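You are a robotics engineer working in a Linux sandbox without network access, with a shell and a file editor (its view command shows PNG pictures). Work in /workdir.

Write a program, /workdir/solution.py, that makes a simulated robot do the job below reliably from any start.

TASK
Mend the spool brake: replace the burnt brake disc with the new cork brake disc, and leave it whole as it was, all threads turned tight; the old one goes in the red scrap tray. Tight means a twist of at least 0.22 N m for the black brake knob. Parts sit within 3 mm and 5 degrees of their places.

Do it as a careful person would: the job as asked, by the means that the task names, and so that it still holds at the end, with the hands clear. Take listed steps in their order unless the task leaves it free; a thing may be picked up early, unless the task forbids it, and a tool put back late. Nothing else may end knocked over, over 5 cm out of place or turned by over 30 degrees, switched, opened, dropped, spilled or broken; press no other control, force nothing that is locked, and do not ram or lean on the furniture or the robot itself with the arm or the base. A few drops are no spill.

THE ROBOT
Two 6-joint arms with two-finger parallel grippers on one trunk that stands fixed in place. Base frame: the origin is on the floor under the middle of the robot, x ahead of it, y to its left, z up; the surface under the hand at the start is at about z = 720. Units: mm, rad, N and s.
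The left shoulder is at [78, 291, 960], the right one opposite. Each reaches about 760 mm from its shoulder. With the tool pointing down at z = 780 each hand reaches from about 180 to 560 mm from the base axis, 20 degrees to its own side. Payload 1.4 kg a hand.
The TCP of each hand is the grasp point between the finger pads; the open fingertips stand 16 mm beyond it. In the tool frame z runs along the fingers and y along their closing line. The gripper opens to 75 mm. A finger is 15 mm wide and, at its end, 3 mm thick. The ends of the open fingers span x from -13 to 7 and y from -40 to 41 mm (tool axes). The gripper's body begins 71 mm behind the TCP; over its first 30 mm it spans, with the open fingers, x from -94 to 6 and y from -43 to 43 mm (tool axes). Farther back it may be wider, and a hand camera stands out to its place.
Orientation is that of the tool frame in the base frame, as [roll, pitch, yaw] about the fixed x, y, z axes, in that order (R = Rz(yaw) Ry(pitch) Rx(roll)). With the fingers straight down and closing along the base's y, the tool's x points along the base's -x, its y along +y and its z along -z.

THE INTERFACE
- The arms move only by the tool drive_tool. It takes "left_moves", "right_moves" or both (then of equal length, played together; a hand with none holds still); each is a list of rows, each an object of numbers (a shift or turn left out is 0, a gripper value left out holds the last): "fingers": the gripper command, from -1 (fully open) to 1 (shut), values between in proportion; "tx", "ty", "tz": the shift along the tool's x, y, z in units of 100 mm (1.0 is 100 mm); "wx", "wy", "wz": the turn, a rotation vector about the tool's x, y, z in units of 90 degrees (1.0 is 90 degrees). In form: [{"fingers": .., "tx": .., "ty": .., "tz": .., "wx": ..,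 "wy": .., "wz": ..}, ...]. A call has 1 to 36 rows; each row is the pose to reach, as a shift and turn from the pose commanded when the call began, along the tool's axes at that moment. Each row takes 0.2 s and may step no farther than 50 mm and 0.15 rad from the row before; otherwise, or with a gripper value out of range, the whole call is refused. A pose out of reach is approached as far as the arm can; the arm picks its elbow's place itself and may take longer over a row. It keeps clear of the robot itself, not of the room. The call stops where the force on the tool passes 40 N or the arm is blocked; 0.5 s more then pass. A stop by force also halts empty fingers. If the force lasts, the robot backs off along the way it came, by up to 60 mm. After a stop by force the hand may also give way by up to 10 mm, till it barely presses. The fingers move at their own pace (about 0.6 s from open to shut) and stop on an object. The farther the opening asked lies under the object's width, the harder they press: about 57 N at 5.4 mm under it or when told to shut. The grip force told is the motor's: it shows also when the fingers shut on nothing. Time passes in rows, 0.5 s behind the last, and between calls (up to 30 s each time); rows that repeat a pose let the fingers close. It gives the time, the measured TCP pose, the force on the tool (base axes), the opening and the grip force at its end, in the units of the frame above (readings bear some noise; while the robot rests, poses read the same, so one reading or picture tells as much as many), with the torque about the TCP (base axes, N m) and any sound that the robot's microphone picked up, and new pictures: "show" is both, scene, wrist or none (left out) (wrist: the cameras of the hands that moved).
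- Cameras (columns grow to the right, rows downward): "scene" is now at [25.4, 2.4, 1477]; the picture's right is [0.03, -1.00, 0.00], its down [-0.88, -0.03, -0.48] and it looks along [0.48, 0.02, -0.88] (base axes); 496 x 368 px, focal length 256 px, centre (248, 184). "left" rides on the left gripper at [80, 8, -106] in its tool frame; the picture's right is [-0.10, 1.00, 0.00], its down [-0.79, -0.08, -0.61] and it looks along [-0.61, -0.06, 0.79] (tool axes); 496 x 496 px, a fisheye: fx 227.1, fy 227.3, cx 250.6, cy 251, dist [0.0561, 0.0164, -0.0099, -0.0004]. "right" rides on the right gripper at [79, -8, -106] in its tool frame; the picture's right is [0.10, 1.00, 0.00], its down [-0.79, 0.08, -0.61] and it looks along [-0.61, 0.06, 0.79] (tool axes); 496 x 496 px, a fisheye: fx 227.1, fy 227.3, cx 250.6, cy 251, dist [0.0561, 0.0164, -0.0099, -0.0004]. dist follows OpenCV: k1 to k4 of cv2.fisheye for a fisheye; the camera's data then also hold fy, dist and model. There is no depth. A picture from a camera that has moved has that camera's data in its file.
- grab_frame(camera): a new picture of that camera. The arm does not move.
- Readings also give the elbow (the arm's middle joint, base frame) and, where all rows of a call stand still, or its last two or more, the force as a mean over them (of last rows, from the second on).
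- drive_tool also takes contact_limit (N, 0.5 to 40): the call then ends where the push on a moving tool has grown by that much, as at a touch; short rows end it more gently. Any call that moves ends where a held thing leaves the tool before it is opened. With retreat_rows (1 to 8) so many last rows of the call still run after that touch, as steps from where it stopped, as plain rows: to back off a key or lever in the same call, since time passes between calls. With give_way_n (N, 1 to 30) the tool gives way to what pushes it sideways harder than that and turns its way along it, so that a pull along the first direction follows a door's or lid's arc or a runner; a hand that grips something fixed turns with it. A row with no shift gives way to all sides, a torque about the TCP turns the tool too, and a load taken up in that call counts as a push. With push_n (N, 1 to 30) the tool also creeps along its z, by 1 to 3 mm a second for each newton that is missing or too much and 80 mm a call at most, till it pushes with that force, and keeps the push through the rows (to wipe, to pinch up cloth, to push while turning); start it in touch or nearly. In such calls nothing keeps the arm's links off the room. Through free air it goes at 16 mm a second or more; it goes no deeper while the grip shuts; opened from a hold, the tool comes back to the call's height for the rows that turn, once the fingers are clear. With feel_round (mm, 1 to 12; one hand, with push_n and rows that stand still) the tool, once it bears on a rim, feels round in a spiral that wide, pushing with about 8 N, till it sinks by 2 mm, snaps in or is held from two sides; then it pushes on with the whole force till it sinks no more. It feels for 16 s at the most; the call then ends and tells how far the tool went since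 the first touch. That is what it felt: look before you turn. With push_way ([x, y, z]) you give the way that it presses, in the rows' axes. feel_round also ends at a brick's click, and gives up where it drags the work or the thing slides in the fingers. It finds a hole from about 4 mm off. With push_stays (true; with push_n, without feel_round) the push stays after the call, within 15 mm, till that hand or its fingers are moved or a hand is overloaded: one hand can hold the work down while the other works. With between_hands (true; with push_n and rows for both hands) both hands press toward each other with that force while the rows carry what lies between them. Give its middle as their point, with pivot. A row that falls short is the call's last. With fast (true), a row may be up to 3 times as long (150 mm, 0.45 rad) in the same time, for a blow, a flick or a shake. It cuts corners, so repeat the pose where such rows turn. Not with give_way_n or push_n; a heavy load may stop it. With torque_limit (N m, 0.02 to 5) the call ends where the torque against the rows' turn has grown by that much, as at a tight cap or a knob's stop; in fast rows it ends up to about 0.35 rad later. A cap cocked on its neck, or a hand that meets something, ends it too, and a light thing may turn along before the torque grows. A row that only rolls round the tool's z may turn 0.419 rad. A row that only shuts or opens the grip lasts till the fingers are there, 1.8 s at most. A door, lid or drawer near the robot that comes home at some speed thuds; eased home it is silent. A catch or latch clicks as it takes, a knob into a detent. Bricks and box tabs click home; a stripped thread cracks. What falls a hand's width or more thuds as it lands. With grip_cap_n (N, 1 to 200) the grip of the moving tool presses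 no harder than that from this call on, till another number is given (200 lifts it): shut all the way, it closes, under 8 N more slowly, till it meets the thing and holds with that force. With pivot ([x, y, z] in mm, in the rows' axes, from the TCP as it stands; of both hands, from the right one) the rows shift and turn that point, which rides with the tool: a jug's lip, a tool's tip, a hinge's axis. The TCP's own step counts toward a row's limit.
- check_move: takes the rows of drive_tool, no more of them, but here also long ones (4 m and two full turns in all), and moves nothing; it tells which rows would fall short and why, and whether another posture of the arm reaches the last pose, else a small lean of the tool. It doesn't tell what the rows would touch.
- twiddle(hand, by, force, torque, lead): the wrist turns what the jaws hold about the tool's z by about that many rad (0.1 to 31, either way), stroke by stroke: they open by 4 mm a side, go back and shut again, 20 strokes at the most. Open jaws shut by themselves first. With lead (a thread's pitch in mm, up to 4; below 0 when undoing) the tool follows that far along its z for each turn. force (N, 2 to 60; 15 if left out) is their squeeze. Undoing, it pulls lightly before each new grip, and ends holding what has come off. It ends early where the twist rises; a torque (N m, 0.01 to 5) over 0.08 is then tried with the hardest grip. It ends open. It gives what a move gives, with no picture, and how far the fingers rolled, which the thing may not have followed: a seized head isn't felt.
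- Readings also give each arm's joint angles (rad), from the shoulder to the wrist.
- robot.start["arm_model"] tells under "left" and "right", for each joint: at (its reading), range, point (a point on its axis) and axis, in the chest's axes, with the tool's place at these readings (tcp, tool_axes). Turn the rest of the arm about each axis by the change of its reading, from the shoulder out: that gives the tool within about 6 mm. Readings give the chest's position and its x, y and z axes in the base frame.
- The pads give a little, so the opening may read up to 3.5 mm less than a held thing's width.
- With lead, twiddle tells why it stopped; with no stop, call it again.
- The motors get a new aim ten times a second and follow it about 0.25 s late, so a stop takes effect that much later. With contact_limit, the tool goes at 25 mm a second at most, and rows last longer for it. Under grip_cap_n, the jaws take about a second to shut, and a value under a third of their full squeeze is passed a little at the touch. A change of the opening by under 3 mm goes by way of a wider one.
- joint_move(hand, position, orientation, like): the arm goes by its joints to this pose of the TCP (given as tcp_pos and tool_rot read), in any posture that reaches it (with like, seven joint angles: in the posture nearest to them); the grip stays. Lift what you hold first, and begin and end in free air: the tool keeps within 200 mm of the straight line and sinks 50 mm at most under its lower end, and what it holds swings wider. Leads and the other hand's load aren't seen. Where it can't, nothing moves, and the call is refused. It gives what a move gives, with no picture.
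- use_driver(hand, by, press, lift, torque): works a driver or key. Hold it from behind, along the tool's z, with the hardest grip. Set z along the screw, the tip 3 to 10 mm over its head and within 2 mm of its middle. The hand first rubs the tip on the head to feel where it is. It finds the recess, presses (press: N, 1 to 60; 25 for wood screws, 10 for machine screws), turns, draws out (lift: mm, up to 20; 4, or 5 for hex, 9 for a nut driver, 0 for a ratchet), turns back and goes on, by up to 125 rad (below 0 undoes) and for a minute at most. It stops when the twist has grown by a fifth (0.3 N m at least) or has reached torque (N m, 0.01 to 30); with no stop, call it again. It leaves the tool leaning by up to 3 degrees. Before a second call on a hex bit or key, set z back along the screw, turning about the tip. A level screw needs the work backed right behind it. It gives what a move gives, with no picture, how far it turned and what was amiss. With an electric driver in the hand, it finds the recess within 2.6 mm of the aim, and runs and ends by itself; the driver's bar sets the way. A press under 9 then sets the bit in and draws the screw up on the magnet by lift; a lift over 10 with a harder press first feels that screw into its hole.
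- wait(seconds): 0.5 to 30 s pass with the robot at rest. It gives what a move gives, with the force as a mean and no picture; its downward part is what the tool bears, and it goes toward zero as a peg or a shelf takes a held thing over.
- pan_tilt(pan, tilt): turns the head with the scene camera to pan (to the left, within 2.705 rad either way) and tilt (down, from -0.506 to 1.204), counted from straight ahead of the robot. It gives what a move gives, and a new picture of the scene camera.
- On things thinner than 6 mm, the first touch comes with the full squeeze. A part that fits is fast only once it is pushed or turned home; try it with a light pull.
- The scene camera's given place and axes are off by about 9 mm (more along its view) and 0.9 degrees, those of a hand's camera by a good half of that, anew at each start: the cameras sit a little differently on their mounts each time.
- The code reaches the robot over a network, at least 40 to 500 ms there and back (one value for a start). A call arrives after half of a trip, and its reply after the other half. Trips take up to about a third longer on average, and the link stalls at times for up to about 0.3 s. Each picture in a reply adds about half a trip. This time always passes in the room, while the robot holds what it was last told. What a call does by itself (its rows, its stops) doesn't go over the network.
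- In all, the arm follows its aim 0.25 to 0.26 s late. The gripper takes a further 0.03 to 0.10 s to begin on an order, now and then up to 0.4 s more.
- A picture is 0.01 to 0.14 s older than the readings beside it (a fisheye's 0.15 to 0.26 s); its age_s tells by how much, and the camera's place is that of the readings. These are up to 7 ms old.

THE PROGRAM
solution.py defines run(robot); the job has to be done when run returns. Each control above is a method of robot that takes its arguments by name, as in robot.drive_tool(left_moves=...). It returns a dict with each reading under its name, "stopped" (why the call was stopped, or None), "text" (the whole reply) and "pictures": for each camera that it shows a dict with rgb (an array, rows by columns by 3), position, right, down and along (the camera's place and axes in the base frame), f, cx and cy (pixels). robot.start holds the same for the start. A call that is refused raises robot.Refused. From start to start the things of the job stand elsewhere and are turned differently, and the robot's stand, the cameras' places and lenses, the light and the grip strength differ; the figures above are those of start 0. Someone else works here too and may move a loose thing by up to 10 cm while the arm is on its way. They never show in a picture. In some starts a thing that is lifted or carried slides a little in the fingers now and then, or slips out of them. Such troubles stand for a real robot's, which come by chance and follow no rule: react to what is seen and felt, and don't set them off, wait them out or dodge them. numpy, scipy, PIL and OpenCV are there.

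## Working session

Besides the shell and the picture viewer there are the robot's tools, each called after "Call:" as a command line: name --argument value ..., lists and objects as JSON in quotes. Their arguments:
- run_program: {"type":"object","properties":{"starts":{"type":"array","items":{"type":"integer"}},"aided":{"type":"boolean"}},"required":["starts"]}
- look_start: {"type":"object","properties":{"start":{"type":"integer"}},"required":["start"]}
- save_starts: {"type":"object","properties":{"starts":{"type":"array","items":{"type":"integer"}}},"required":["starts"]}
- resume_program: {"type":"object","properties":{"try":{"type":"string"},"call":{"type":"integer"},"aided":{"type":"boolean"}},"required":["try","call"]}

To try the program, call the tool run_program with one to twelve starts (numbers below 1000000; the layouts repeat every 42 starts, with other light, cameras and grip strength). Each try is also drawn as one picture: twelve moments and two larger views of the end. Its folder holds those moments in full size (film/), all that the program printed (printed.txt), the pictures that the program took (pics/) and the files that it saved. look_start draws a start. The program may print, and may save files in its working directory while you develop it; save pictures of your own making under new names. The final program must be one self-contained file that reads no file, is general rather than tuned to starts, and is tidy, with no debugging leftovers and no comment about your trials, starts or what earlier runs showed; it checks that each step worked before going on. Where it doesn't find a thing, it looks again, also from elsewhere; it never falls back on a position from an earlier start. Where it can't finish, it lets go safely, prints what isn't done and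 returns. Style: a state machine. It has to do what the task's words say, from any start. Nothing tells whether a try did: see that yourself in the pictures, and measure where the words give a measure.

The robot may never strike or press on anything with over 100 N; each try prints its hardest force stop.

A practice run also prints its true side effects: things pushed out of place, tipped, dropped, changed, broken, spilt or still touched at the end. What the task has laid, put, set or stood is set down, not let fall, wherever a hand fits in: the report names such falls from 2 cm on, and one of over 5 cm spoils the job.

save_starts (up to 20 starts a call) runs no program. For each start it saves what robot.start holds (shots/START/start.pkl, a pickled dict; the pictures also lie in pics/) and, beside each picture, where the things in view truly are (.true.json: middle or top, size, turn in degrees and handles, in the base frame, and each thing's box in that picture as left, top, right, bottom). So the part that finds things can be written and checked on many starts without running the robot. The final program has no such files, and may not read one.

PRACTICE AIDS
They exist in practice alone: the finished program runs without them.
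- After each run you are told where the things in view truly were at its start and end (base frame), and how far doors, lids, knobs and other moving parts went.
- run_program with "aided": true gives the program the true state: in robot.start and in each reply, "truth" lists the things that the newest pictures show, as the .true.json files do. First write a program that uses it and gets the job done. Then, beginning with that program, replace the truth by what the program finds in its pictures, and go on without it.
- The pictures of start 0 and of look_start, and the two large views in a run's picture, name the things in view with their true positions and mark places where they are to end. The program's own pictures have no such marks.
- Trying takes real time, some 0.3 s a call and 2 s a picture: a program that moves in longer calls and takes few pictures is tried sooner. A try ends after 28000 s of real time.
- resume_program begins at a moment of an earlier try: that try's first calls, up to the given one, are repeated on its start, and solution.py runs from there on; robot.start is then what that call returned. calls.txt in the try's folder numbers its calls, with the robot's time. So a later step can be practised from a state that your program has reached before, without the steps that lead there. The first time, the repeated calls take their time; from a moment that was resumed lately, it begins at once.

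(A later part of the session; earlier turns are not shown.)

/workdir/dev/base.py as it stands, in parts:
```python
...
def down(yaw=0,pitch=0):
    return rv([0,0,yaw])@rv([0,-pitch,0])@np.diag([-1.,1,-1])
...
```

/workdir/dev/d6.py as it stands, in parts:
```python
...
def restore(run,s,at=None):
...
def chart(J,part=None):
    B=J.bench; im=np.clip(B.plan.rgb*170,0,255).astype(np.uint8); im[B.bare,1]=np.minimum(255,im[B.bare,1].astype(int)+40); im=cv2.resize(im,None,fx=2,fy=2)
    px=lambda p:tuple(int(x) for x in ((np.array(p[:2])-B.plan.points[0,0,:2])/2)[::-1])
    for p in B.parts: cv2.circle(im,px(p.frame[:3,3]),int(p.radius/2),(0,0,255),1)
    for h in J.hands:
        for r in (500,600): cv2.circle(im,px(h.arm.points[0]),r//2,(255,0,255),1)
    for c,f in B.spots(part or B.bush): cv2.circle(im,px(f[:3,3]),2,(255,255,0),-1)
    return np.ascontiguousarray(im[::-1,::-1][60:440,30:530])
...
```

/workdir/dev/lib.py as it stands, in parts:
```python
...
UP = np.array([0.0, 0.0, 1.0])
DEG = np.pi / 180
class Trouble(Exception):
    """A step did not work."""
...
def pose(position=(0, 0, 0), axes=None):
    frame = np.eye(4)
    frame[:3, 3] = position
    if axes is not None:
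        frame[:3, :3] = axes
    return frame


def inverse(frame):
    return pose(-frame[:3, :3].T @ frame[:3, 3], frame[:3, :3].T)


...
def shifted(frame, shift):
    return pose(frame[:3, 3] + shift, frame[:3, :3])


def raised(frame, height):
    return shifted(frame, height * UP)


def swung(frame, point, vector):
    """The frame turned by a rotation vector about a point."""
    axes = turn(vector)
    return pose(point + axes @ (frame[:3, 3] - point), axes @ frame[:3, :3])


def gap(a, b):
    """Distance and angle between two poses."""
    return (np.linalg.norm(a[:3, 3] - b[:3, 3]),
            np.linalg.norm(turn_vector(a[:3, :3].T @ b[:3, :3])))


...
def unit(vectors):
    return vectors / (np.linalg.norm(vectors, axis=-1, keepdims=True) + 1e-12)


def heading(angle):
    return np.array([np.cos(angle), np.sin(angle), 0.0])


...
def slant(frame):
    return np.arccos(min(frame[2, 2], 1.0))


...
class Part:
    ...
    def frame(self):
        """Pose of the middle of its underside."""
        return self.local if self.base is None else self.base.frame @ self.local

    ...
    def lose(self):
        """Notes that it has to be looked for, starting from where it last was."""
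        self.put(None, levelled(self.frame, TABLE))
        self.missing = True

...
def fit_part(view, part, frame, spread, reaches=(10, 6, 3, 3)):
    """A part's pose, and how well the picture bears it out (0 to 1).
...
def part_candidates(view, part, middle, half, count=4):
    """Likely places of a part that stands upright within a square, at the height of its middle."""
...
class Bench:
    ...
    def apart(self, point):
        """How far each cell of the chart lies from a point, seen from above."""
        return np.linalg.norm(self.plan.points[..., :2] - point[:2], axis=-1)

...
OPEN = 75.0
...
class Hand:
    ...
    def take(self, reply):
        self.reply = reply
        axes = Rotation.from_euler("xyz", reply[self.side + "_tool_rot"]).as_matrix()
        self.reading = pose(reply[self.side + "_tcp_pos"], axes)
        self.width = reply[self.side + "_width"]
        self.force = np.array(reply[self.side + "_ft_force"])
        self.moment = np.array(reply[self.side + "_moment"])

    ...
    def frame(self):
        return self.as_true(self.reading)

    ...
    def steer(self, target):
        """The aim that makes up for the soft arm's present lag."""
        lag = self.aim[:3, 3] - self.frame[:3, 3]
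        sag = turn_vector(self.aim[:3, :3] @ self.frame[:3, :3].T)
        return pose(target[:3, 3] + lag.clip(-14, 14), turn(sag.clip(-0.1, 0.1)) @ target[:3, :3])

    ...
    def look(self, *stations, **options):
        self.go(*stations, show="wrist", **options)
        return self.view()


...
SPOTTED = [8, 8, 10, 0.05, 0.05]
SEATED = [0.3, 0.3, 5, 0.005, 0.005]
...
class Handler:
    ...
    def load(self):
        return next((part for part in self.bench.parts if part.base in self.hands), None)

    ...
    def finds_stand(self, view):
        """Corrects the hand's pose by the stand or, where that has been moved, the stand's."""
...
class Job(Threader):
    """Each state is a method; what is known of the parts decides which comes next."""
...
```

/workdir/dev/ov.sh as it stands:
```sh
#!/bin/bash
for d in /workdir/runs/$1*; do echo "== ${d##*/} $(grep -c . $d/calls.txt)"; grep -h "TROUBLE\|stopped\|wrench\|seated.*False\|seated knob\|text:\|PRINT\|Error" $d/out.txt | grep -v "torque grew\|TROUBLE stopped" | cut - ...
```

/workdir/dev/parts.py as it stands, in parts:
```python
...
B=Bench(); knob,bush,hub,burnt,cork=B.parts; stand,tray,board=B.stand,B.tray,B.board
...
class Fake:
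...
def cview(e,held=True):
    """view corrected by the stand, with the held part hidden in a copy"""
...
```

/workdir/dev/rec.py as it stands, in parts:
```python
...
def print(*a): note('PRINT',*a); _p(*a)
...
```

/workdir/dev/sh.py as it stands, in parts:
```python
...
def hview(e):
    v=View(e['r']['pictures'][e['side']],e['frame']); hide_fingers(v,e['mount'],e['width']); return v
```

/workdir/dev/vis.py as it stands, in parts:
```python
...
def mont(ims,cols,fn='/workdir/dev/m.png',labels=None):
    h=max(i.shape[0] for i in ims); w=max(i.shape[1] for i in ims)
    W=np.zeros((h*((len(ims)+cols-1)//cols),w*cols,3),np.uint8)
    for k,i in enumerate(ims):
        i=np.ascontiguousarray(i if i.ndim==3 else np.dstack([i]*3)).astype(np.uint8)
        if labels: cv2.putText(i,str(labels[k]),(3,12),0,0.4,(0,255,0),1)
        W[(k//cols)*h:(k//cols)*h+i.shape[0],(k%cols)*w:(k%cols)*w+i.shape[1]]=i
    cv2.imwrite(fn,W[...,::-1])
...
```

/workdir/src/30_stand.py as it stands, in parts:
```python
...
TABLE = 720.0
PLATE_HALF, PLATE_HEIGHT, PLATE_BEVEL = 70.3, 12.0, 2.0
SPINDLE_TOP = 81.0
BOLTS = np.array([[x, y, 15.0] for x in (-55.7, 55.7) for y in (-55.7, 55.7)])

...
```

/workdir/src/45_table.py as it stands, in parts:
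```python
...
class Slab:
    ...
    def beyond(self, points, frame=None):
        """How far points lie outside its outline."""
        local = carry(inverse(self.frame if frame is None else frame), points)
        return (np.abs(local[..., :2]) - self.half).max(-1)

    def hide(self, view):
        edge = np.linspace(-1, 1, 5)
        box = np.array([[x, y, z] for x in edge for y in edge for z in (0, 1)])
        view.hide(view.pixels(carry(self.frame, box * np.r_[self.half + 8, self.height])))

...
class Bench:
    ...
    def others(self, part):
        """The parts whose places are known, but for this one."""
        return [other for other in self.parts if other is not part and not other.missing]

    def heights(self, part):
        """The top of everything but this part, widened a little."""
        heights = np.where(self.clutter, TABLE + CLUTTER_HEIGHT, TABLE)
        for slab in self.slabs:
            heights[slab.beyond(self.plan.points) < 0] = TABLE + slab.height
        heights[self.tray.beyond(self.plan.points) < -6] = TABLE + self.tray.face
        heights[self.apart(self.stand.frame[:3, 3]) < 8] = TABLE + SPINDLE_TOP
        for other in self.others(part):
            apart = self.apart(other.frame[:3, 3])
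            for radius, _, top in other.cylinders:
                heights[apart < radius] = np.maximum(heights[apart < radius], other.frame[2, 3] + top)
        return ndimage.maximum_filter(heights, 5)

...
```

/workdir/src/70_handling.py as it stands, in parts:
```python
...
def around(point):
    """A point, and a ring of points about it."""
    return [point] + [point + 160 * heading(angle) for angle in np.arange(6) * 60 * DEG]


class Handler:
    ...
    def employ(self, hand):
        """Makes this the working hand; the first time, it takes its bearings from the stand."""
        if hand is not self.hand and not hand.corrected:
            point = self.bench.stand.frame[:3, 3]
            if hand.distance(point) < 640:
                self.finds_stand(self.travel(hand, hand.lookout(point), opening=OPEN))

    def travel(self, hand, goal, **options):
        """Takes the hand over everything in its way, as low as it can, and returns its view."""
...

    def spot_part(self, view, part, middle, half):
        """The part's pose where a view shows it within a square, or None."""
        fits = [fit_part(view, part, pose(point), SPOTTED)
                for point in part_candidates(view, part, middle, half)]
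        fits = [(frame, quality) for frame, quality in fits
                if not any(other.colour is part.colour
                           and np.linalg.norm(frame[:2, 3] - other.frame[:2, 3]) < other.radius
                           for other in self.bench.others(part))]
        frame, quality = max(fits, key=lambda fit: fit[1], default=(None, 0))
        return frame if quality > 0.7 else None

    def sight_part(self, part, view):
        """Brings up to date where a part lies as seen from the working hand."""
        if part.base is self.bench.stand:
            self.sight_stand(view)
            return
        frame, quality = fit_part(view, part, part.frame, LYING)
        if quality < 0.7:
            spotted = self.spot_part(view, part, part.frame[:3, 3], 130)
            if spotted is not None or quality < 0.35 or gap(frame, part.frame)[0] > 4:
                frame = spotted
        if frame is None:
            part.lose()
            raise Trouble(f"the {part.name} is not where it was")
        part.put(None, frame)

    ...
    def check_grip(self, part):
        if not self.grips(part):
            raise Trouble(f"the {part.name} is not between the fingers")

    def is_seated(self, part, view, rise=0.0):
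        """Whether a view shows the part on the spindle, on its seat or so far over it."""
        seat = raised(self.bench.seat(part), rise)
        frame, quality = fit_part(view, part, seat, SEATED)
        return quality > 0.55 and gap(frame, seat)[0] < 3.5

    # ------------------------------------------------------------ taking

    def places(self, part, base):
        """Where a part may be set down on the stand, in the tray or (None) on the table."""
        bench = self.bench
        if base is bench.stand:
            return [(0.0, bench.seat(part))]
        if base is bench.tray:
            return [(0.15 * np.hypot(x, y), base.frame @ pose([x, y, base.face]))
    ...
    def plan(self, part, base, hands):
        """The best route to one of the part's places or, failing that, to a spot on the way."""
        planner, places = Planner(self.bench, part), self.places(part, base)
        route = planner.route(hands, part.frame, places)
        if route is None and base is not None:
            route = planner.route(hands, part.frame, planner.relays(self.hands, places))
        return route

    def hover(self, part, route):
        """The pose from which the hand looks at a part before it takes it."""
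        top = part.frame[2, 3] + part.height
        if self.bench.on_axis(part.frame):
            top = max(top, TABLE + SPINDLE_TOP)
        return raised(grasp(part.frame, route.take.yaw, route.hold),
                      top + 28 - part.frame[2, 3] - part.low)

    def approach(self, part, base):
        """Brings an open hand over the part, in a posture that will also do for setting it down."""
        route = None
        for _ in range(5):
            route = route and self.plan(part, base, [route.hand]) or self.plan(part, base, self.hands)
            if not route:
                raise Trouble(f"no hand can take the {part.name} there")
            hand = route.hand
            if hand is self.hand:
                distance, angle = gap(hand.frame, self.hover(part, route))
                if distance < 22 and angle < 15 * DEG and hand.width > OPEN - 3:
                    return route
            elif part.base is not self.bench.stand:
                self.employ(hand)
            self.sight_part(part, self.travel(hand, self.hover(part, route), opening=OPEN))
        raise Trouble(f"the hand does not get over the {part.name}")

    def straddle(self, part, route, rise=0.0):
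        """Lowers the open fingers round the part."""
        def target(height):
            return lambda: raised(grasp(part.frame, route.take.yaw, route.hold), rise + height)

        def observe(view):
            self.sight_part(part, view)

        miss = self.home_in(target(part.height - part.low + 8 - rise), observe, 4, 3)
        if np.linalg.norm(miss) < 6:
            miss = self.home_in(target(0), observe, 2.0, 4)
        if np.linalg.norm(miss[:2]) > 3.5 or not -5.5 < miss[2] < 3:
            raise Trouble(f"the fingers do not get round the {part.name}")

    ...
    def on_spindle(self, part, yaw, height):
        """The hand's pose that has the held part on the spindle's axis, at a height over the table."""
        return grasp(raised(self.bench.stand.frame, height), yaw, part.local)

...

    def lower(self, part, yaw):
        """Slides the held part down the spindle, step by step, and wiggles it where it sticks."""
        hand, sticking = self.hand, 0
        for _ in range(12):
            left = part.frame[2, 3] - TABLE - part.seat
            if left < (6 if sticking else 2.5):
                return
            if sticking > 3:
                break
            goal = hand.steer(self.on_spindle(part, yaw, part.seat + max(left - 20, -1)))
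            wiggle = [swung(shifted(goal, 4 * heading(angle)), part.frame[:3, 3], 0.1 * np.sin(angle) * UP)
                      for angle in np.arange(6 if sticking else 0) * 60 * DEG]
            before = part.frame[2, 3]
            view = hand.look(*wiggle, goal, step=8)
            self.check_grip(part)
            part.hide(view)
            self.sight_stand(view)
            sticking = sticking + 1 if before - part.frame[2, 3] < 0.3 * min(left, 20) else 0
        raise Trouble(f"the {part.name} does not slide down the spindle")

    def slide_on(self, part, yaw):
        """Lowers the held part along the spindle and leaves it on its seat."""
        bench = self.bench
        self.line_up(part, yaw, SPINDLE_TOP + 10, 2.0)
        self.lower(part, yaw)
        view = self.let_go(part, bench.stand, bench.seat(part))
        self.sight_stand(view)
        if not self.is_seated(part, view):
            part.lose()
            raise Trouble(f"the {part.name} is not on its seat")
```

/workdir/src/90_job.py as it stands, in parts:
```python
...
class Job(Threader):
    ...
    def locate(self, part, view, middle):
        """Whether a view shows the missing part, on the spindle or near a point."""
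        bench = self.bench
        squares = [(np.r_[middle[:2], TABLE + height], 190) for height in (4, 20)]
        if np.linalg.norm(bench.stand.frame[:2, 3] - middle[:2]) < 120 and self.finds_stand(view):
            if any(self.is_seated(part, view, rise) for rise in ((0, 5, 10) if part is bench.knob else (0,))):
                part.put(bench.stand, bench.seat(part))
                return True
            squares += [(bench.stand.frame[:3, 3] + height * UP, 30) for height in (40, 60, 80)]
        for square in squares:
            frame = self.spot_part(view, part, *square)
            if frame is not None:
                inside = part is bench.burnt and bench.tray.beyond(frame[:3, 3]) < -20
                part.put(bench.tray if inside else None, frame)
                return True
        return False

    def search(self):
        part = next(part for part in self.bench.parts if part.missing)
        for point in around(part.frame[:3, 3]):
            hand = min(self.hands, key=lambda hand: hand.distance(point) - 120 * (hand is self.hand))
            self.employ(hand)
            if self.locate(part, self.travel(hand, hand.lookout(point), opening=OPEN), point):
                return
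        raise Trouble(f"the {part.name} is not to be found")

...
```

View /workdir/dev/m.png

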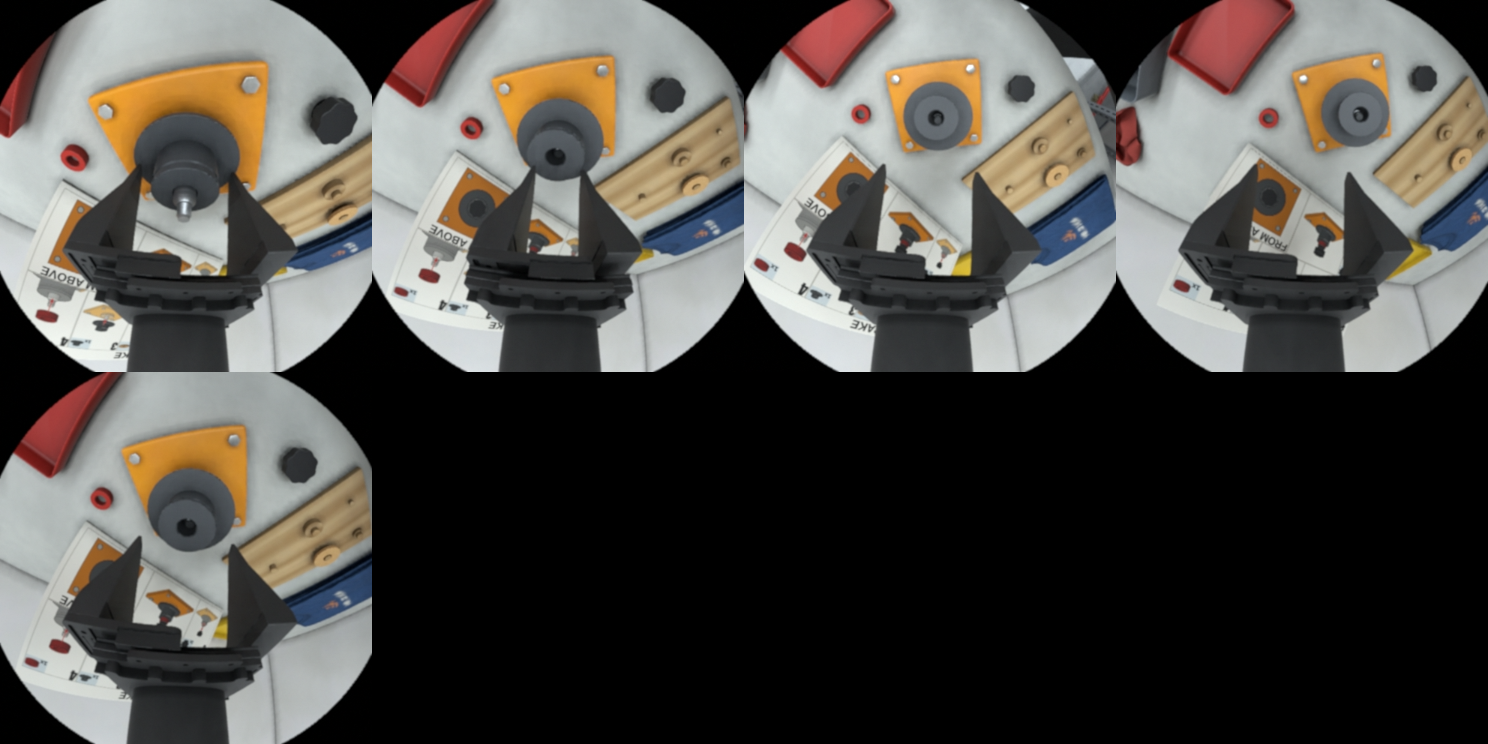

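```bash
cd /workdir/dev; cat r0.py | head -40; cat > f4.py <<'EOF'
from d6 import *
from b8 import hview
J,L=restore(21,115,86); B=J.bench; print([(p.name,p.frame[:3,3].round()) for p in B.parts], B.stand.frame[:3,3])
J,L=restore(21,115,84); B=J.bench
e=L[85]; v=hview(e); J.hand.take(e['r']); print(J.finds_stand(v))
for h in (4,20,40,60,80):
    mid=B.stand.frame[:3,3]+h*UP
    for pt in part_candidates(v,B.hub,mid,190 if h<30 else 30):
        F,q=fit_part(v,B.hub,pose(pt),SPOTTED); print(h,(pt-B.stand.frame[:3,3]).round(),(F[:3,3]-B.stand.frame[:3,3]).round(),round(slant(F)/DEG),round(q,2))
for h in (24,40,55,70):
    F,q=fit_part(v,B.hub,raised(B.stand.frame,h),[3,3,12,0.15,0.15],(24,16,10,6,3,3)); print('wide',h,(F[:3,3]-B.stand.frame[:3,3]).round(),round(slant(F)/DEG),round(q,2))
EOF
python3 f4.py; head -5 ../runs/021_start115/calls.txt | cut -c1-200
```

```text
MOUNT=np.array([[0.09536426968541285, -0.7875479957870558, -0.6088298698315977, 78.73668890988651], [0.9954417394845133, 0.07617456623274262, 0.05738622440360362, -10.669973447416606], [0.0011829452291148067, -0.6115272600555479, 0.7912224787311973, -110.82955545122302], [0.0, 0.0, 0.0, 1.0]])
AM={'left': {'at': [0.48031, 0.185, 0.0, 1.44286, 1.51058, 1.56521, 0.47909], 'range': [[-2.58309, 3.01942], [-1.53589, 2.05949], [0.0, 0.0], [0.03491, 3.05433], [-1.53589, 1.53589], [0.03491, 3.10669], [-2.05949, 2.05949]], 'point': [[60.0, 300.0, -40.9], [77.7, 290.7, 0.0], [77.7, 290.7, 0.0], [120.8, 268.3, 259.5], [340.8, 153.7, 305.4], [376.0, 135.4, 231.5], [341.0, 153.4, 196.1]], 'axis': [[0.0, 0.0, -1.0], [0.462, 0.8869, 0.0], [0.0, 0.0, 0.0], [0.462, 0.8869, 0.0], [0.462, 0.8869, 0.0], [0.8869, -0.462, 0.003], [-0.0001, 0.0063, 1.0]], 'slides': [False, False, False, False, False, False, False], 'tcp': [297.0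, 152.6, 65.1], 'tool_axes': [[-1.0, 0.0012, -0.0001], [0.0012, 1.0, -0.0063], [0.0001, -0.0063, -1.0]]}, 'right': {'at': [0.54699, 0.28257, 0.0, 1.59418, 1.27968, 1.56713, 0.54053], 'range': [[-2.58309, 3.01942], [-1.53589, 2.05949], [0.0, 0.0], [0.03491, 3.05433], [-1.53589, 1.53589], [0.03491, 3.10669], [-2.05949, 2.05949]], 'point': [[60.0, -300.0, -40.9], [77.1, -289.6, 0.0], [77.1, -289.6, 0.0], [139.9, -251.3, 253.5], [354.9, -120.4, 237.0], [387.7, -100.4, 162.4], [353.5, -121.1, 127.7]], 'axis': [[0.0, 0.0, 1.0], [-0.5202, 0.8541, 0.0], [0.0, 0.0, 0.0], [-0.5202, 0.8541, 0.0], [-0.5202, 0.8541, 0.0], [-0.854, -0.5201, 0.0148], [-0.0145, -0.0046, -0.9999]], 'slides': [False, False, False, False, False, False, False], 'tcp': [307.6, -122.0, -2.6], 'tool_axes': [[-0.9999, -0.0064, 0.0145], [-0.0065, 1.0, -0.0045], [-0.0145, -0.0046, -0.9999]]}}
[('knob', array([275.0, -45.0, 721.0])), ('bush', array([ 471.0, -214.0,  720.0])), ('hub', array([ 645.0, -149.0,  713.0])), ('burnt disc', array([ 385.0, -117.0,  738.0])), ('cork disc', array([ 307.0,  152.0,  740.0]))] [ 384.6 -117.4  720.0]
True
4 [ 24.0   4.0   4.0] [  1.0   1.0  61.0] 8 1.0
4 [  4.0  16.0   4.0] [  1.0   1.0  61.0] 8 1.0
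4 [ 46.0  12.0   4.0] [ 48.0   7.0  13.0] 4 0.23
4 [  0.0 -38.0   4.0] [ -4.0 -38.0  28.0] 1 0.16
20 [  2.0   0.0  20.0] [  1.0   1.0  61.0] 8 1.0
20 [ 18.0  16.0  20.0] [  1.0   1.0  61.0] 8 1.0
20 [  6.0  38.0  20.0] [  8.0  43.0   5.0] 3 0.18
20 [ 42.0  10.0  20.0] [ 48.0   6.0  14.0] 3 0.23
40 [  4.0   0.0  40.0] [  1.0   1.0  61.0] 7 1.0
40 [ -6.0 -30.0  40.0] [ -6.0 -33.0  49.0] 2 0.17
40 [-30.0  -6.0  40.0] [-31.0  -7.0  58.0] 1 0.15
60 [  2.0   2.0  60.0] [  1.0   1.0  61.0] 7 1.0
60 [-28.0  -8.0  60.0] [-31.0  -7.0  58.0] 1 0.15
80 [-2.0 -2.0 80.0] [  1.0   1.0  61.0] 7 1.0
wide 24 [  1.0   1.0  60.0] 11 1.0
wide 40 [  1.0   1.0  60.0] 11 1.0
wide 55 [  1.0   1.0  60.0] 11 1.0
wide 70 [  1.0   1.0  60.0] 11 1.0
1 3.2 s drive_tool
2 5.7 s drive_tool
3 7.1 s pan_tilt
4 15.4 s drive_tool
5 17.6 s drive_tool
```

```bash
cd /workdir/dev; cat > f5.py <<'EOF'
from d14 import *
C=[]
for d in sorted(glob.glob('/workdir/runs/02[01]_start*')):
    run,s=d.split('/')[-1].split('_start'); state=''; E={}
    S=None
    for l in open(d+'/out.txt'):
        if 'STATE' in l: state=l.split()[-1]
        m=re.match(r' *(\d+) +\d+ +load (\w+( disc)?) q([\d.]+) w [\d.]+ \[(.*?)\] ([-\d.]+) at \[(.*?)\] TRUE \[(.*?)\]',l)
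        if not m or not state.startswith('fit'): continue
        est=np.array(m.group(7).split(),float); t=np.array(m.group(8).split(','),float)
        if np.linalg.norm(t[:2])>15: continue
        if S is None: S=load(run,s)
        e=S[int(m.group(1))]; f=unit(e['frame'][:3,2]*[1,1,0]); f=-f if (e['frame']@inverse(e['mount']))[:3,0]@f>0 else f
        err=est-t; E.setdefault(m.group(2),[]).append([err@f,err@np.cross(UP,f),err[2],float(m.group(6)),float(m.group(4))*10])
    print(s,' | '.join('%s %s'%(k[:2],np.mean(v,0)) for k,v in E.items()))
EOF
python3 f5.py
```

```text
102 co [  1.0   1.7   0.5  29.6   6.9] | hu [-1.2  2.7  1.4 18.0  9.1] | bu [-1.0  2.1  1.4 25.2  9.9] | kn [ 1.4 -0.5  1.2 24.8  8.2]
103 co [ 0.8  0.3 -0.2 25.2  8.7] | hu [  0.2   1.1   0.7  18.5   8.8] | bu [  0.4   1.2   0.9  13.7   9.9] | kn [ 0.8 -0.5  1.2 12.9  8.0]
104 co [-2.8 -1.5  1.5 31.5  6.1] | hu [-0.1 -1.1  1.2 12.6 10.0] | bu [ 0.7 -0.5  0.1  6.8 10.0] | kn [ 0.9 -0.0  0.7  7.2  7.8]
105 co [ 1.3 -0.2 -0.9 28.7  6.1] | hu [-1.1 -0.5  1.6 12.6  9.9] | bu [-0.5 -0.0  0.8 11.8  9.9] | kn [ 0.5 -0.6  1.8  6.8  8.3]
106 co [-1.0 -1.6 -3.1 30.0  7.3] | hu [-0.5 -0.3  0.9 11.9  9.8] | bu [ 1.5 -1.5  0.6 17.6 10.0] | kn [ 1.3 -0.3  0.7 12.9  7.8]
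107 co [-0.1  0.2  1.5 20.1  8.4] | hu [-0.6 -0.2  1.3 12.3  9.6] | bu [  0.3   0.3   1.2  12.7  10.0] | kn [ 0.9 -0.4  2.1 12.9  8.2]
108 co [ 1.8 -2.4  1.0 19.4  8.4] | hu [ 0.1 -1.2  1.4 12.8  9.9] | bu [ 0.9 -1.6  0.9 24.6 10.0] | kn [  1.4   0.2   1.1  13.1   8.0]
109 co [-0.4  1.5  1.4 12.6  9.1] | hu [  0.2   0.2   4.4  29.1   9.8] | bu [ 0.1  1.3 -0.9 12.4 10.0] | kn [ 0.9 -0.6  1.9 13.1  8.2]
110 co [-3.2 -2.8  1.0 19.5  8.4] | hu [ 0.7 -0.6  0.5 12.2  9.9] | bu [  1.6   0.4   0.1  11.4  10.0] | kn [  1.3   0.2   0.7  12.7   8.2]
111 co [ 0.2  1.1 -1.7 25.1  7.8] | hu [-1.0  1.9  2.5 34.6  9.3] | bu [-0.3  2.0 -2.1 19.1 10.0] | kn [  1.2   0.1   1.2  24.7   8.3]
112 co [-1.7  0.4  0.2 35.9  6.9] | hu [ 0.3 -0.1  1.2 12.3  9.8] | bu [ 0.9 -1.4  0.4 12.2 10.0] | kn [  2.0   0.3   1.1  12.9   8.1]
113 co [ 0.2 -0.3  0.6 19.0  8.7] | hu [ 0.3 -1.6  0.9 12.4  9.9] | bu [ 0.3 -0.6  1.7 24.8 10.0] | kn [  1.4   0.1   1.2  12.3   8.4]
114 co [-2.6 -1.1 -0.2 30.8  7.7] | hu [-0.5 -1.4  1.2 12.9  9.9] | bu [-0.4 -1.2  0.5 12.4 10.0] | kn [ 0.8 -1.2  1.2 12.1  8.8]
115 
116 co [ 1.1 -0.4  0.6 17.6  8.6] | hu [-0.7 -1.1  1.4 12.4  9.9] | bu [ 0.2 -0.0  1.5 12.8  9.9] | kn [ 0.5 -0.9  1.8 13.4  8.0]
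117 co [ -0.8  -2.1   1.8 -23.5   8.8] | hu [  2.1   0.2   1.8  12.6   9.7] | bu [ 0.3 -0.9 -0.3 12.7  9.1] | kn [  0.9   0.0   0.9  11.0   8.0]
118 co [  0.5   1.2   0.2  18.9   8.9] | hu [-2.0 -0.1  1.1 12.5  9.9] | bu [-0.5  1.0  1.7 25.3 10.0] | kn [  0.6   1.2   1.6  12.7   8.3]
119 co [ 0.8 -2.6  0.5 12.6  8.6] | hu [-0.6  0.1  1.4 12.6 10.0] | bu [  1.3   0.9   1.0  17.6  10.0] | kn [  0.9   0.4   1.1  12.3   8.4]
120 co [-0.8 -0.8  2.1 25.8  7.9] | hu [-1.0 -1.6  1.4 12.2  9.9] | bu [-0.1 -1.0 -0.4 12.0 10.0] | kn [ 1.5 -0.8  0.4 12.8  8.2]
121 co [-2.6  1.3  2.4 33.8  7.5]
122 co [  0.7   1.4   2.7  13.2   9.1] | hu [ 0.2 -0.6  0.8 12.0  9.6] | bu [ 0.6 -1.0  0.4 11.3 10.0] | kn [ 0.7 -0.4  1.2 13.0  8.2]
123 co [-1.7  1.7  2.5 38.3  7.7]
124 co [-0.1 -1.2  2.1 29.9  7.5] | hu [-0.4 -1.1  1.0 12.6 10.0] | bu [ 0.4 -1.7  1.5 12.2  9.9] | kn [  0.1   0.8   1.8  13.2   8.7]
125 co [-0.5 -0.9  0.7 19.8  8.6] | hu [-0.9  0.1  0.0 12.5  9.8] | bu [ 0.2  0.2 -0.6  5.4 10.0] | kn [  1.9   0.9   1.2  13.2   8.4]
```

```bash
cd /workdir/dev; cat > f6.py <<'EOF'
from d6 import *
from b8 import hview
J,L=restore(21,115,86); B=J.bench; print(slant(B.hub.frame)/DEG, B.apart(B.hub.frame[:3,3])[B.bare].min())
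ims=[chart(J)]+[chart(restore(r,s,70)[0]) for r,s in ((21,121),(21,125),(21,117),(20,103),(20,109))]
mont(ims,3)
from b8 import *
import re
def one(d):
    run,s=d.split('/')[-1].split('_start'); L=load(run,s); state=''; o=[]; J=Job(Fake(L[0]['r'])); B=J.bench
    for l in open(d+'/out.txt'):
        if 'STATE' in l: state=l.split()[-1]
        m=re.match(r' *(\d+) +\d+ +route (\w+( disc)?) ',l)
        if not m or state.startswith('fit'): continue
        e=L[int(m.group(1))]; v,_=cview(e) if 'side' in e else (None,None); P=[p for p in B.parts if p.name==m.group(2)][0]
        if v is None: o.append('-'); continue
        seat=raised(e['stand'],P.seat); F,q=fit_part(v,P,seat,SEATED); o.append('%s %.2f %+.0f'%(P.name[:2],q,F[2,3]-seat[2,3]))
    return s+' '+' | '.join(o[:7])
from multiprocessing import Pool
for l in Pool(2).map(one,sorted(glob.glob('/workdir/runs/02[01]_start*'))): print(l)
EOF
python3 f6.py
```

```text
19.44628279990569 105.61107041058266
102 kn 0.82 +1 | bu 0.98 +1 | hu 0.88 +1 | bu 0.91 +0 | kn 0.79 +9
103 kn 0.81 +1 | bu 0.99 +1 | hu 0.80 +0 | bu 0.94 +0 | kn 0.87 +8
104 kn 0.76 +0 | bu 0.99 +1 | hu 1.00 +0 | bu 0.95 -0 | kn 0.78 +9
105 kn 0.75 -0 | bu 0.96 +0 | hu 1.00 +0 | bu 0.93 +0 | kn 0.80 +8
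106 kn 0.76 +1 | bu 0.99 +1 | hu 1.00 +0 | bu 0.92 +0 | kn 0.91 +9
107 kn 0.71 +1 | bu 1.00 +1 | hu 1.00 +1 | bu 0.96 +0 | kn 0.77 +10
108 kn 0.72 +1 | bu 0.99 +1 | hu 1.00 +0 | bu 0.94 +0 | kn 0.80 +9
109 kn 0.84 +1 | bu 0.99 +1 | hu 1.00 +1 | bu 0.91 +0 | kn 0.84 +9
110 kn 0.76 +1 | bu 0.99 +1 | hu 1.00 +0 | bu 0.94 +0 | kn 0.80 +9
111 kn 0.79 +1 | bu 0.93 +1 | hu 0.77 +0 | bu 0.92 +0 | kn 0.75 +8
112 kn 0.83 +1 | bu 0.99 +1 | hu 1.00 +0 | bu 0.92 +0 | kn 0.86 +9
113 kn 0.76 +1 | bu 0.98 +1 | hu 1.00 +0 | bu 0.93 +0 | kn 0.88 +9
114 kn 0.81 +1 | bu 1.00 +1 | hu 1.00 +0 | bu 0.94 +0 | kn 0.83 +9
115 kn 0.87 +0 | bu 0.99 +1 | hu 1.00 +0 | bu 0.17 -12 | - | - | -
116 kn 0.80 +1 | bu 0.99 +0 | hu 1.00 +0 | bu 0.93 +1 | kn 0.82 +9
117 kn 0.73 +1 | bu 0.96 +1 | hu 0.83 +1 | bu 0.80 +0 | kn 0.78 +9
118 kn 0.80 +1 | bu 0.99 +1 | hu 0.99 +1 | bu 0.91 +0 | kn 0.83 +9
119 kn 0.78 +0 | bu 0.99 +1 | hu 1.00 +0 | bu 0.96 +0 | kn 0.83 +8
120 kn 0.84 +1 | bu 0.94 +0 | hu 1.00 +0 | bu 0.94 +0 | kn 0.87 +8
121 kn 0.76 +1 | bu 0.99 +1 | hu 1.00 +1 | bu 0.92 +0
122 kn 0.82 +1 | bu 1.00 +1 | hu 1.00 +1 | bu 0.92 +1 | kn 0.88 +9
123 kn 0.76 +1 | bu 0.99 +1 | hu 1.00 +0 | bu 0.93 +0
124 kn 0.74 +1 | bu 1.00 +1 | hu 1.00 +1 | bu 0.93 +0 | kn 0.88 +9
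125 kn 0.81 +1 | bu 1.00 +1 | hu 1.00 +0 | bu 0.92 -0 | kn 0.88 +9
```

View /workdir/dev/m.png

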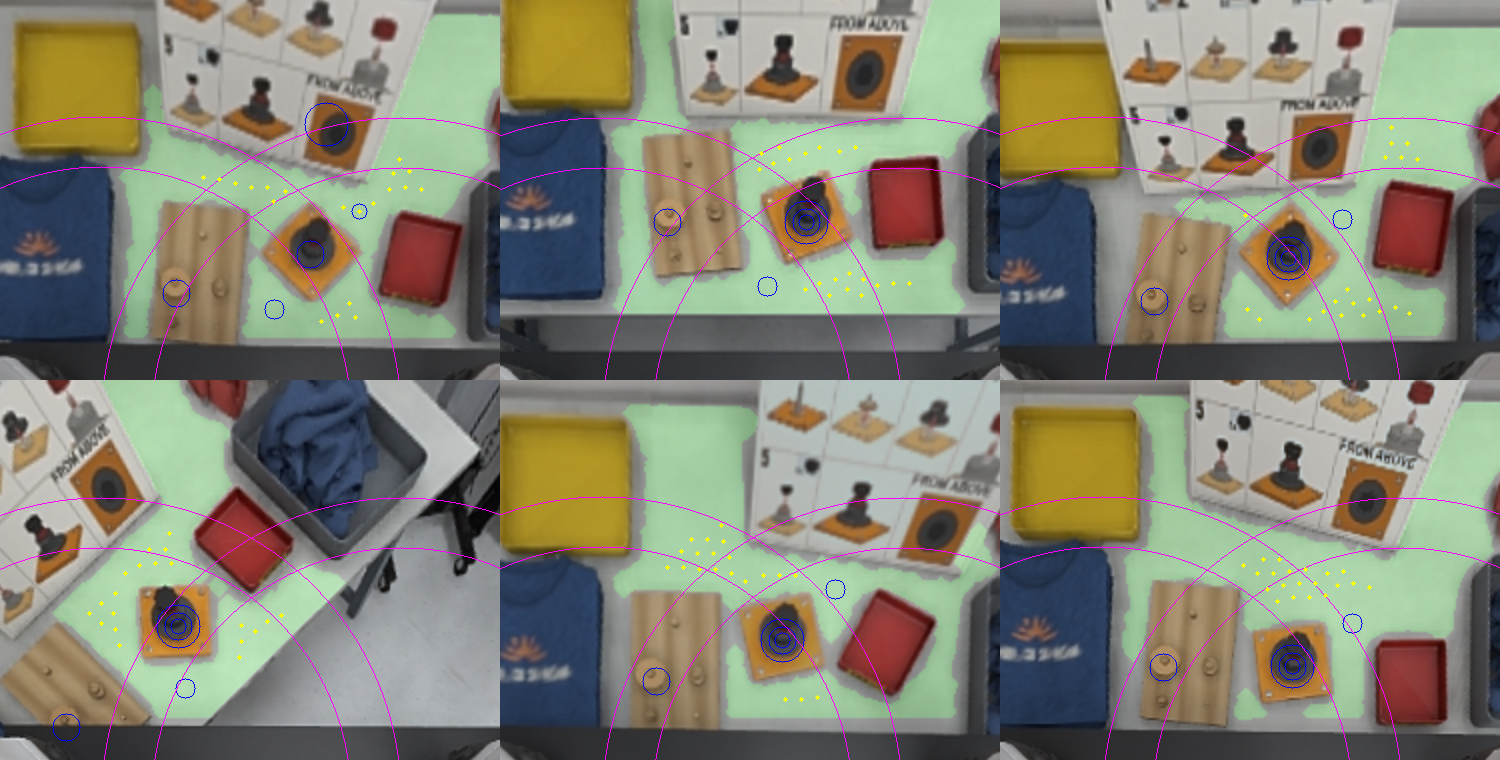

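```bash
cd /workdir; python3 - <<'EOF'
def sub(path,a,b):
    s=open(path).read(); assert s.count(a)==1,(path,a,s.count(a)); open(path,'w').write(s.replace(a,b))
def span(path,a,b,new):
    s=open(path).read(); i=s.index(a); j=s.index(b,i); open(path,'w').write(s[:i]+new+s[j:])
p='src/70_handling.py'
span(p,'    def spot_part','    def sight_part','''    def spot_part(self, view, part, middle, half):
        """The part's pose where a view shows it within a square, or None."""
        fits = [fit_part(view, part, pose(point), SPOTTED)
                for point in part_candidates(view, part, middle, half)]
        fits = [fit for fit in fits if self.bench.may_lie(part, fit[0][:3, 3])]
        frame, quality = max(fits, key=lambda fit: fit[1], default=(None, 0))
        return frame if quality > 0.7 else None

''')
span(p,'    def is_seated','    # ------------------------------------------------------------ taking','''    def is_seated(self, part, view, slack=0.0):
        """Whether a view shows the part on the spindle, on its seat or within a slack over it."""
        seat = raised(self.bench.seat(part), slack / 2)
        frame, quality = fit_part(view, part, seat, SEATED)
        return quality > 0.55 and gap(frame, seat)[0] < 3.5 + slack / 2

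    def is_on_stand(self, part, view):
        return self.is_seated(part, view, THREAD_LENGTH if part is self.bench.knob else 0.0)

    def check_on_top(self, part, view):
        """Checks that a part shows on the stand; if not, what belongs over it is in doubt."""
        if not self.is_on_stand(part, view):
            for doubted in self.bench.parts[:self.bench.parts.index(part)] or [part]:
                doubted.lose()
            raise Trouble(f"the {part.name} does not show on the stand")

''')
span(p,'    def approach','    def straddle','''    def approach(self, part, base):
        """Brings an open hand over the part, in a posture that will also do for setting it down."""
        route, fitted = self.plan(part, base, self.hands), part.base is self.bench.stand
        for _ in range(4):
            if route is None:
                raise Trouble(f"no hand can take the {part.name} there")
            hand = route.hand
            if not fitted:
                self.employ(hand)
            view = self.travel(hand, self.hover(part, route), opening=OPEN)
            self.sight_part(part, view)
            route = self.plan(part, base, [hand]) or self.plan(part, base, self.hands)
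            if route is not None and route.hand is hand:
                distance, angle = gap(hand.frame, self.hover(part, route))
                if distance < 22 and angle < 15 * DEG:
                    if fitted:
                        self.check_on_top(part, view)
                    return route
        raise Trouble(f"the hand does not get over the {part.name}")

''')
span(p,'    def lower','    def slide_on','''    def lower(self, part, yaw):
        """Slides the held part down the spindle, step by step, and wiggles it where it sticks."""
        hand, sticking = self.hand, 0
        for _ in range(16):
            left = part.frame[2, 3] - TABLE - part.seat
            if left < (6 if sticking else 2.5):
                return
            if sticking > 4:
                break
            goal = hand.steer(self.on_spindle(part, yaw, part.seat + max(left - 20, -1)))
            wiggle = [swung(shifted(goal, min(3 + 3 * sticking, 12) * heading(angle)),
                            part.frame[:3, 3], 0.1 * np.sin(angle) * UP)
                      for angle in np.arange(6 if sticking else 0) * 60 * DEG]
            before = part.frame[2, 3]
            view = hand.look(*wiggle, goal, step=8)
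            self.check_grip(part)
            part.hide(view)
            self.finds_stand(view)
            sticking = sticking + 1 if before - part.frame[2, 3] < 0.3 * min(left, 20) else 0
        raise Trouble(f"the {part.name} does not slide down the spindle")

''')
sub('src/30_stand.py','SPINDLE_TOP = 81.0\n','SPINDLE_TOP, THREAD_LENGTH = 81.0, 10.0\n')
sub('src/45_table.py','''    def heights(self, part):''','''    def may_lie(self, part, point):
        """Whether what looks like the part there is neither a picture of it nor another part."""
        if any(other.colour is part.colour and other.radius > part.radius - 10
               and np.linalg.norm(point[:2] - other.frame[:2, 3]) < other.radius
               for other in self.others(part)):
            return False
        return (any(slab.beyond(point) < 40 for slab in self.slabs)
                or self.bare[self.apart(point) < 35].any())

    def heights(self, part):''')
p='src/90_job.py'
sub(p,'''            if any(self.is_seated(part, view, rise) for rise in ((0, 5, 10) if part is bench.knob else (0,))):
''','''            if self.is_on_stand(part, view):
''')
sub(p,'''        for point in around(part.frame[:3, 3]):
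''','''        last, *ring = around(part.frame[:3, 3])
        for point in [last, self.bench.stand.frame[:3, 3]] + ring:
''')
EOF
dev/build.sh dev; python3 -c "import solution" && rm -f out.txt; ls
```

```text
dev
pics
runs
shots
solution.py
src
start0
```

Call:
run_program --starts '[115,121,123]' --aided true

```text
start 115: the program ran to its end; ended at 691 s after 237 calls; force stops 0; side effects: none; picture: runs/022_start115/film.png
truly, at the start (base frame, mm): orange spindle stand middle [380.0, -114.0, 761.0], turned -134.0 degrees; new cork brake disc middle [309.0, 153.0, 745.0], turned -95.0 degrees; grey spool hub middle [380.0, -114.0, 762.0], turned -134.0 degrees; red spring bush middle [380.0, -114.0, 786.0], turned -134.0 degrees; black brake knob middle [380.0, -114.0, 804.0], turned -134.0 degrees; brake scrap top [363.0, -328.0, 724.0], turned -102.0 degrees; peg board middle [330.0, 108.0, 735.0], turned -95.0 degrees; red scrap tray middle [363.0, -328.0, 735.0], turned -102.0 degrees; blue work t-shirt middle [382.0, -542.0, 768.0]; grey laundry tray middle [360.0, -550.0, 750.0], turned 180.0 degrees; spool brake leaflet middle [664.0, -44.0, 853.0], turned -104.0 degrees; folded blue t-shirt middle [377.0, 418.0, 749.0], turned -89.0 degrees; folded blue t-shirt middle [382.0, 422.0, 729.0], turned -91.0 degrees
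truly, at the end (base frame, mm): orange spindle stand middle [379.0, -114.0, 761.0], turned -134.0 degrees; new cork brake disc middle [379.0, -114.0, 741.0], turned -127.0 degrees; grey spool hub middle [379.0, -114.0, 762.0], turned -135.0 degrees; black brake knob middle [379.0, -114.0, 804.0], turned -82.0 degrees; burnt brake disc middle [367.0, -321.0, 727.0], turned -170.0 degrees; brake scrap top [364.0, -318.0, 724.0], turned -102.0 degrees; blue work t-shirt middle [382.0, -542.0, 768.0]; grey laundry tray middle [360.0, -550.0, 750.0], turned 180.0 degrees; folded blue t-shirt middle [377.0, 418.0, 749.0], turned -89.0 degrees; folded blue t-shirt middle [382.0, 422.0, 729.0], turned -91.0 degrees; red scrap tray middle [364.0, -318.0, 735.0], turned -102.0 degrees

start 121: the program ran to its end; ended at 783 s after 228 calls; force stops 0; side effects: none; picture: runs/022_start121/film.png
truly, at the start (base frame, mm): orange spindle stand middle [454.0, -112.0, 761.0], turned -69.0 degrees; new cork brake disc middle [450.0, 152.0, 745.0], turned -85.0 degrees; grey spool hub middle [454.0, -112.0, 762.0], turned -69.0 degrees; black brake knob middle [454.0, -112.0, 804.0], turned -69.0 degrees; brake scrap top [474.0, -303.0, 724.0], turned -86.0 degrees; red scrap tray middle [474.0, -303.0, 735.0], turned -86.0 degrees; peg board middle [479.0, 112.0, 735.0], turned -85.0 degrees; blue work t-shirt middle [482.0, -542.0, 768.0]; grey laundry tray middle [460.0, -550.0, 750.0], turned 180.0 degrees
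truly, at the end (base frame, mm): orange spindle stand middle [454.0, -112.0, 761.0], turned -69.0 degrees; new cork brake disc middle [454.0, -112.0, 741.0], turned -111.0 degrees; grey spool hub middle [454.0, -112.0, 762.0], turned -69.0 degrees; red spring bush middle [453.0, -112.0, 786.0], turned -70.0 degrees; black brake knob middle [454.0, -112.0, 804.0], turned -41.0 degrees; burnt brake disc middle [475.0, -310.0, 727.0], turned -98.0 degrees; brake scrap top [474.0, -310.0, 724.0], turned -86.0 degrees; blue work t-shirt middle [482.0, -542.0, 768.0]; grey laundry tray middle [460.0, -550.0, 750.0], turned 180.0 degrees; folded blue t-shirt middle [477.0, 418.0, 749.0], turned -89.0 degrees; folded blue t-shirt middle [482.0, 422.0, 729.0], turned -91.0 degrees; red scrap tray middle [474.0, -310.0, 735.0], turned -86.0 degrees

start 123: the program ran to its end; ended at 800 s after 240 calls; force stops 0; side effects: none; picture: runs/022_start123/film.png
truly, at the start (base frame, mm): orange spindle stand middle [469.0, -102.0, 761.0], turned -73.0 degrees; new cork brake disc middle [460.0, 161.0, 745.0], turned -93.0 degrees; grey spool hub middle [469.0, -102.0, 762.0], turned -73.0 degrees; black brake knob middle [469.0, -102.0, 804.0], turned -73.0 degrees; brake scrap top [401.0, -286.0, 724.0], turned -91.0 degrees; red scrap tray middle [401.0, -286.0, 735.0], turned -91.0 degrees; peg board middle [483.0, 117.0, 735.0], turned -93.0 degrees; blue work t-shirt middle [482.0, -542.0, 768.0]; grey laundry tray middle [460.0, -550.0, 750.0], turned 180.0 degrees
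truly, at the end (base frame, mm): orange spindle stand middle [469.0, -102.0, 761.0], turned -73.0 degrees; new cork brake disc middle [469.0, -102.0, 741.0], turned -120.0 degrees; grey spool hub middle [469.0, -102.0, 762.0], turned -76.0 degrees; red spring bush middle [469.0, -102.0, 786.0], turned -76.0 degrees; black brake knob middle [469.0, -102.0, 804.0], turned -27.0 degrees; burnt brake disc middle [399.0, -289.0, 727.0], turned -97.0 degrees; brake scrap top [401.0, -292.0, 724.0], turned -90.0 degrees; blue work t-shirt middle [482.0, -542.0, 768.0]; grey laundry tray middle [460.0, -550.0, 750.0], turned 180.0 degrees; folded blue t-shirt middle [477.0, 418.0, 749.0], turned -89.0 degrees; folded blue t-shirt middle [482.0, 422.0, 729.0], turned -91.0 degrees; red scrap tray middle [401.0, -292.0, 735.0], turned -90.0 degrees
```

```bash
cd /workdir; dev/ov.sh 022; sed -n '/STATE park_hub/,/STATE scrap/p' runs/022_start115/out.txt | cut -c1-150 | head -30; grep -h "lower cork" -B1 runs/022*/out.txt | cut -c1-120
```

```text
== 022_start115 237
  7   32   seated knob True q0.85 TRUE [0, 0, 72] t0 y-134
 93  315    stopped: stopped in row 9 (right hand): the held thing left the tool; the commanded pose is now the measured one
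178  496   seated knob True q0.84 TRUE [0, 0, 80] t0 y47
233  682   wrench True [32. 22. 58.]
236  686   seated knob True q0.74 TRUE [0, 0, 72] t0 y-82
== 022_start121 228
  8   39   seated knob True q0.79 TRUE [0, 0, 72] t0 y-69
170  569   seated knob True q0.84 TRUE [0, 0, 80] t0 y86
224  772   wrench True [34. 14. 56.]
227  776   seated knob True q0.65 TRUE [0, 0, 72] t0 y-41
== 022_start123 240
  7   35   seated knob True q0.73 TRUE [0, 0, 72] t0 y-73
182  588   seated knob True q0.80 TRUE [0, 0, 80] t0 y101
236  789   wrench True [23. 19. 53.]
239  793   seated knob True q0.74 TRUE [0, 0, 72] t0 y-27
 78  278 STATE park_hub
 79  282   seated hub True q1.00 TRUE [0, 0, 24] t0 y-134
 79  282  route hub right lean 13.0 cost 10 veer 0 to [ 534. -300.] off [ 4.4 -4.9  5.7] [-0.8 -1.7  2.4] mount True
 80  285   home miss [-1.  -0.8 -3.9] F [-1.1  0.6  0.6] lag [-1.3 -0.3 -1.5]
 81  288   home miss [-0.9 -0.1 -0. ] F [ 0.7 -0.4  0.3] lag [-1.5 -0.8 -2.1]
 83  292    load hub q0.87 w 48.0 [ 4.5  0.3 29.3] 12.0 at [-2.4 -2.6 98.7] TRUE [-4, -2, 98] t1 y-134
 84  296    load hub q0.95 w 48.0 [ 4.6  0.3 29.2] 12.5 at [ 151.3 -179.8   52. ] TRUE [147, -177, 51] t1 y-163
 88  303   let go hub TRUE [148, -180, 0] t0 y-163
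 88  303    part hub q1.00 [ 151.9 -180.9    0.8] slant 0.8 TRUE [148, -180, 0] t0 y-163
 88  303 STATE scrap_burnt_disc
115  364   home miss [ 1.1 -0.5 -1.5] F [1.1 0.8 0.6] lag [ 2.5 -1.9  1.7]
119  371   lower cork disc [-0.  -0.8 18.6] F [-0.6  0.   3.9] TRUE [0, 0, 19] t2 y-127
--
108  397   home miss [-1.4  0.9 -0.8] F [ 0.9 -0.3  0.2] lag [-1.7 -1.1 -1.7]
115  422   lower cork disc [ 0.2  1.  19.2] F [0.2 1.  3.7] TRUE [0, -1, 18] t0 y-111
--
117  412   home miss [ 0.9 -1.3 -0.2] F [ 0.4 -1.   0.6] lag [-0.3 -1.8 -4.9]
123  433   lower cork disc [ 0.7  0.9 18.9] F [0.5 1.9 4.2] TRUE [0, 0, 18] t0 y-120
```

```bash
cd /workdir; sed -n '/STATE scrap/,/STATE fit_cork/p' runs/022_start115/out.txt | cut -c1-150 | head -30; grep -n -i "slip\|slid\|moved\|fell\|drop" runs/022_start115/printed.txt runs/022_start115/calls.txt | head; ls runs/022_start115
```

```text
 88  303 STATE scrap_burnt_disc
 89  307   seated burnt disc True q0.93 TRUE [0, 0, 18] t0 y-134
 89  307  route burnt disc right lean 13.0 cost 1 veer 0 to [ 368.9 -337.1] off [ 4.2 -4.9  5.8] [-0.8 -1.9  2.4] mount True
 90  310   home miss [-0.7 -1.6 -3. ] F [-0.8 -1.   0.7] lag [-1.  -0.2 -1.5]
 91  312   home miss [ 1.2  0.2 -0.1] F [-4.1 -0.9  1. ] lag [ 0.4  0.1 -1.1]
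 93  315    stopped: stopped in row 9 (right hand): the held thing left the tool; the commanded pose is now the measured one
 93  315 TROUBLE stopped in row 9 (right hand): the held thing left the tool; the commanded pose is now the measured one
 95  318 STATE search
 96  320   seated burnt disc True q1.00 TRUE [0, -1, 18] t0 y-135
 96  320 STATE scrap_burnt_disc
 97  322   seated burnt disc True q0.93 TRUE [0, -1, 18] t0 y-135
 97  322  route burnt disc right lean 13.0 cost 1 veer 0 to [ 368.9 -337.1] off [ 5.5 -4.1  6.1] [-0.8 -1.9  2.3] mount True
 98  325   home miss [ 1.2  0.1 -3.5] F [ 0.5 -0.3  1.6] lag [-0.  -0.4 -1.1]
 99  327   home miss [ 1.4 -0.1  0.9] F [-1.7 -1.8  2.7] lag [ 1.1  0.4 -0.7]
101  331    load burnt disc q1.00 w 53.1 [ 0.8  0.3 15.6] 12.3 at [-1.8 -0.1 98.5] TRUE [-3, -1, 99] t1 y-135
102  334    load burnt disc q0.97 w 52.8 [ 1.8  0.1 18.2] 10.0 at [ -16.1 -217.9   46.9] TRUE [-19, -217, 48] t2 y-171
102  334   tray True [ 371.2 -332.4]
103  336    load burnt disc q0.96 w 52.8 [ 1.8  0.2 18.2] 10.1 at [ -14.8 -214.8   47.6] TRUE [-18, -216, 48] t2 y-171
107  343   let go burnt disc TRUE [-13, -207, 4] t0 y-170
107  343    part burnt disc q0.99 [ -11.1 -206.     5.2] slant 0.2 TRUE [-13, -207, 4] t0 y-170
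107  343   tray True [ 370.7 -320.5]
107  343 STATE fit_cork_disc
calls.txt
film
film.png
log.pkl
out.txt
pics
printed.txt
snap.pkl
solution.py
```

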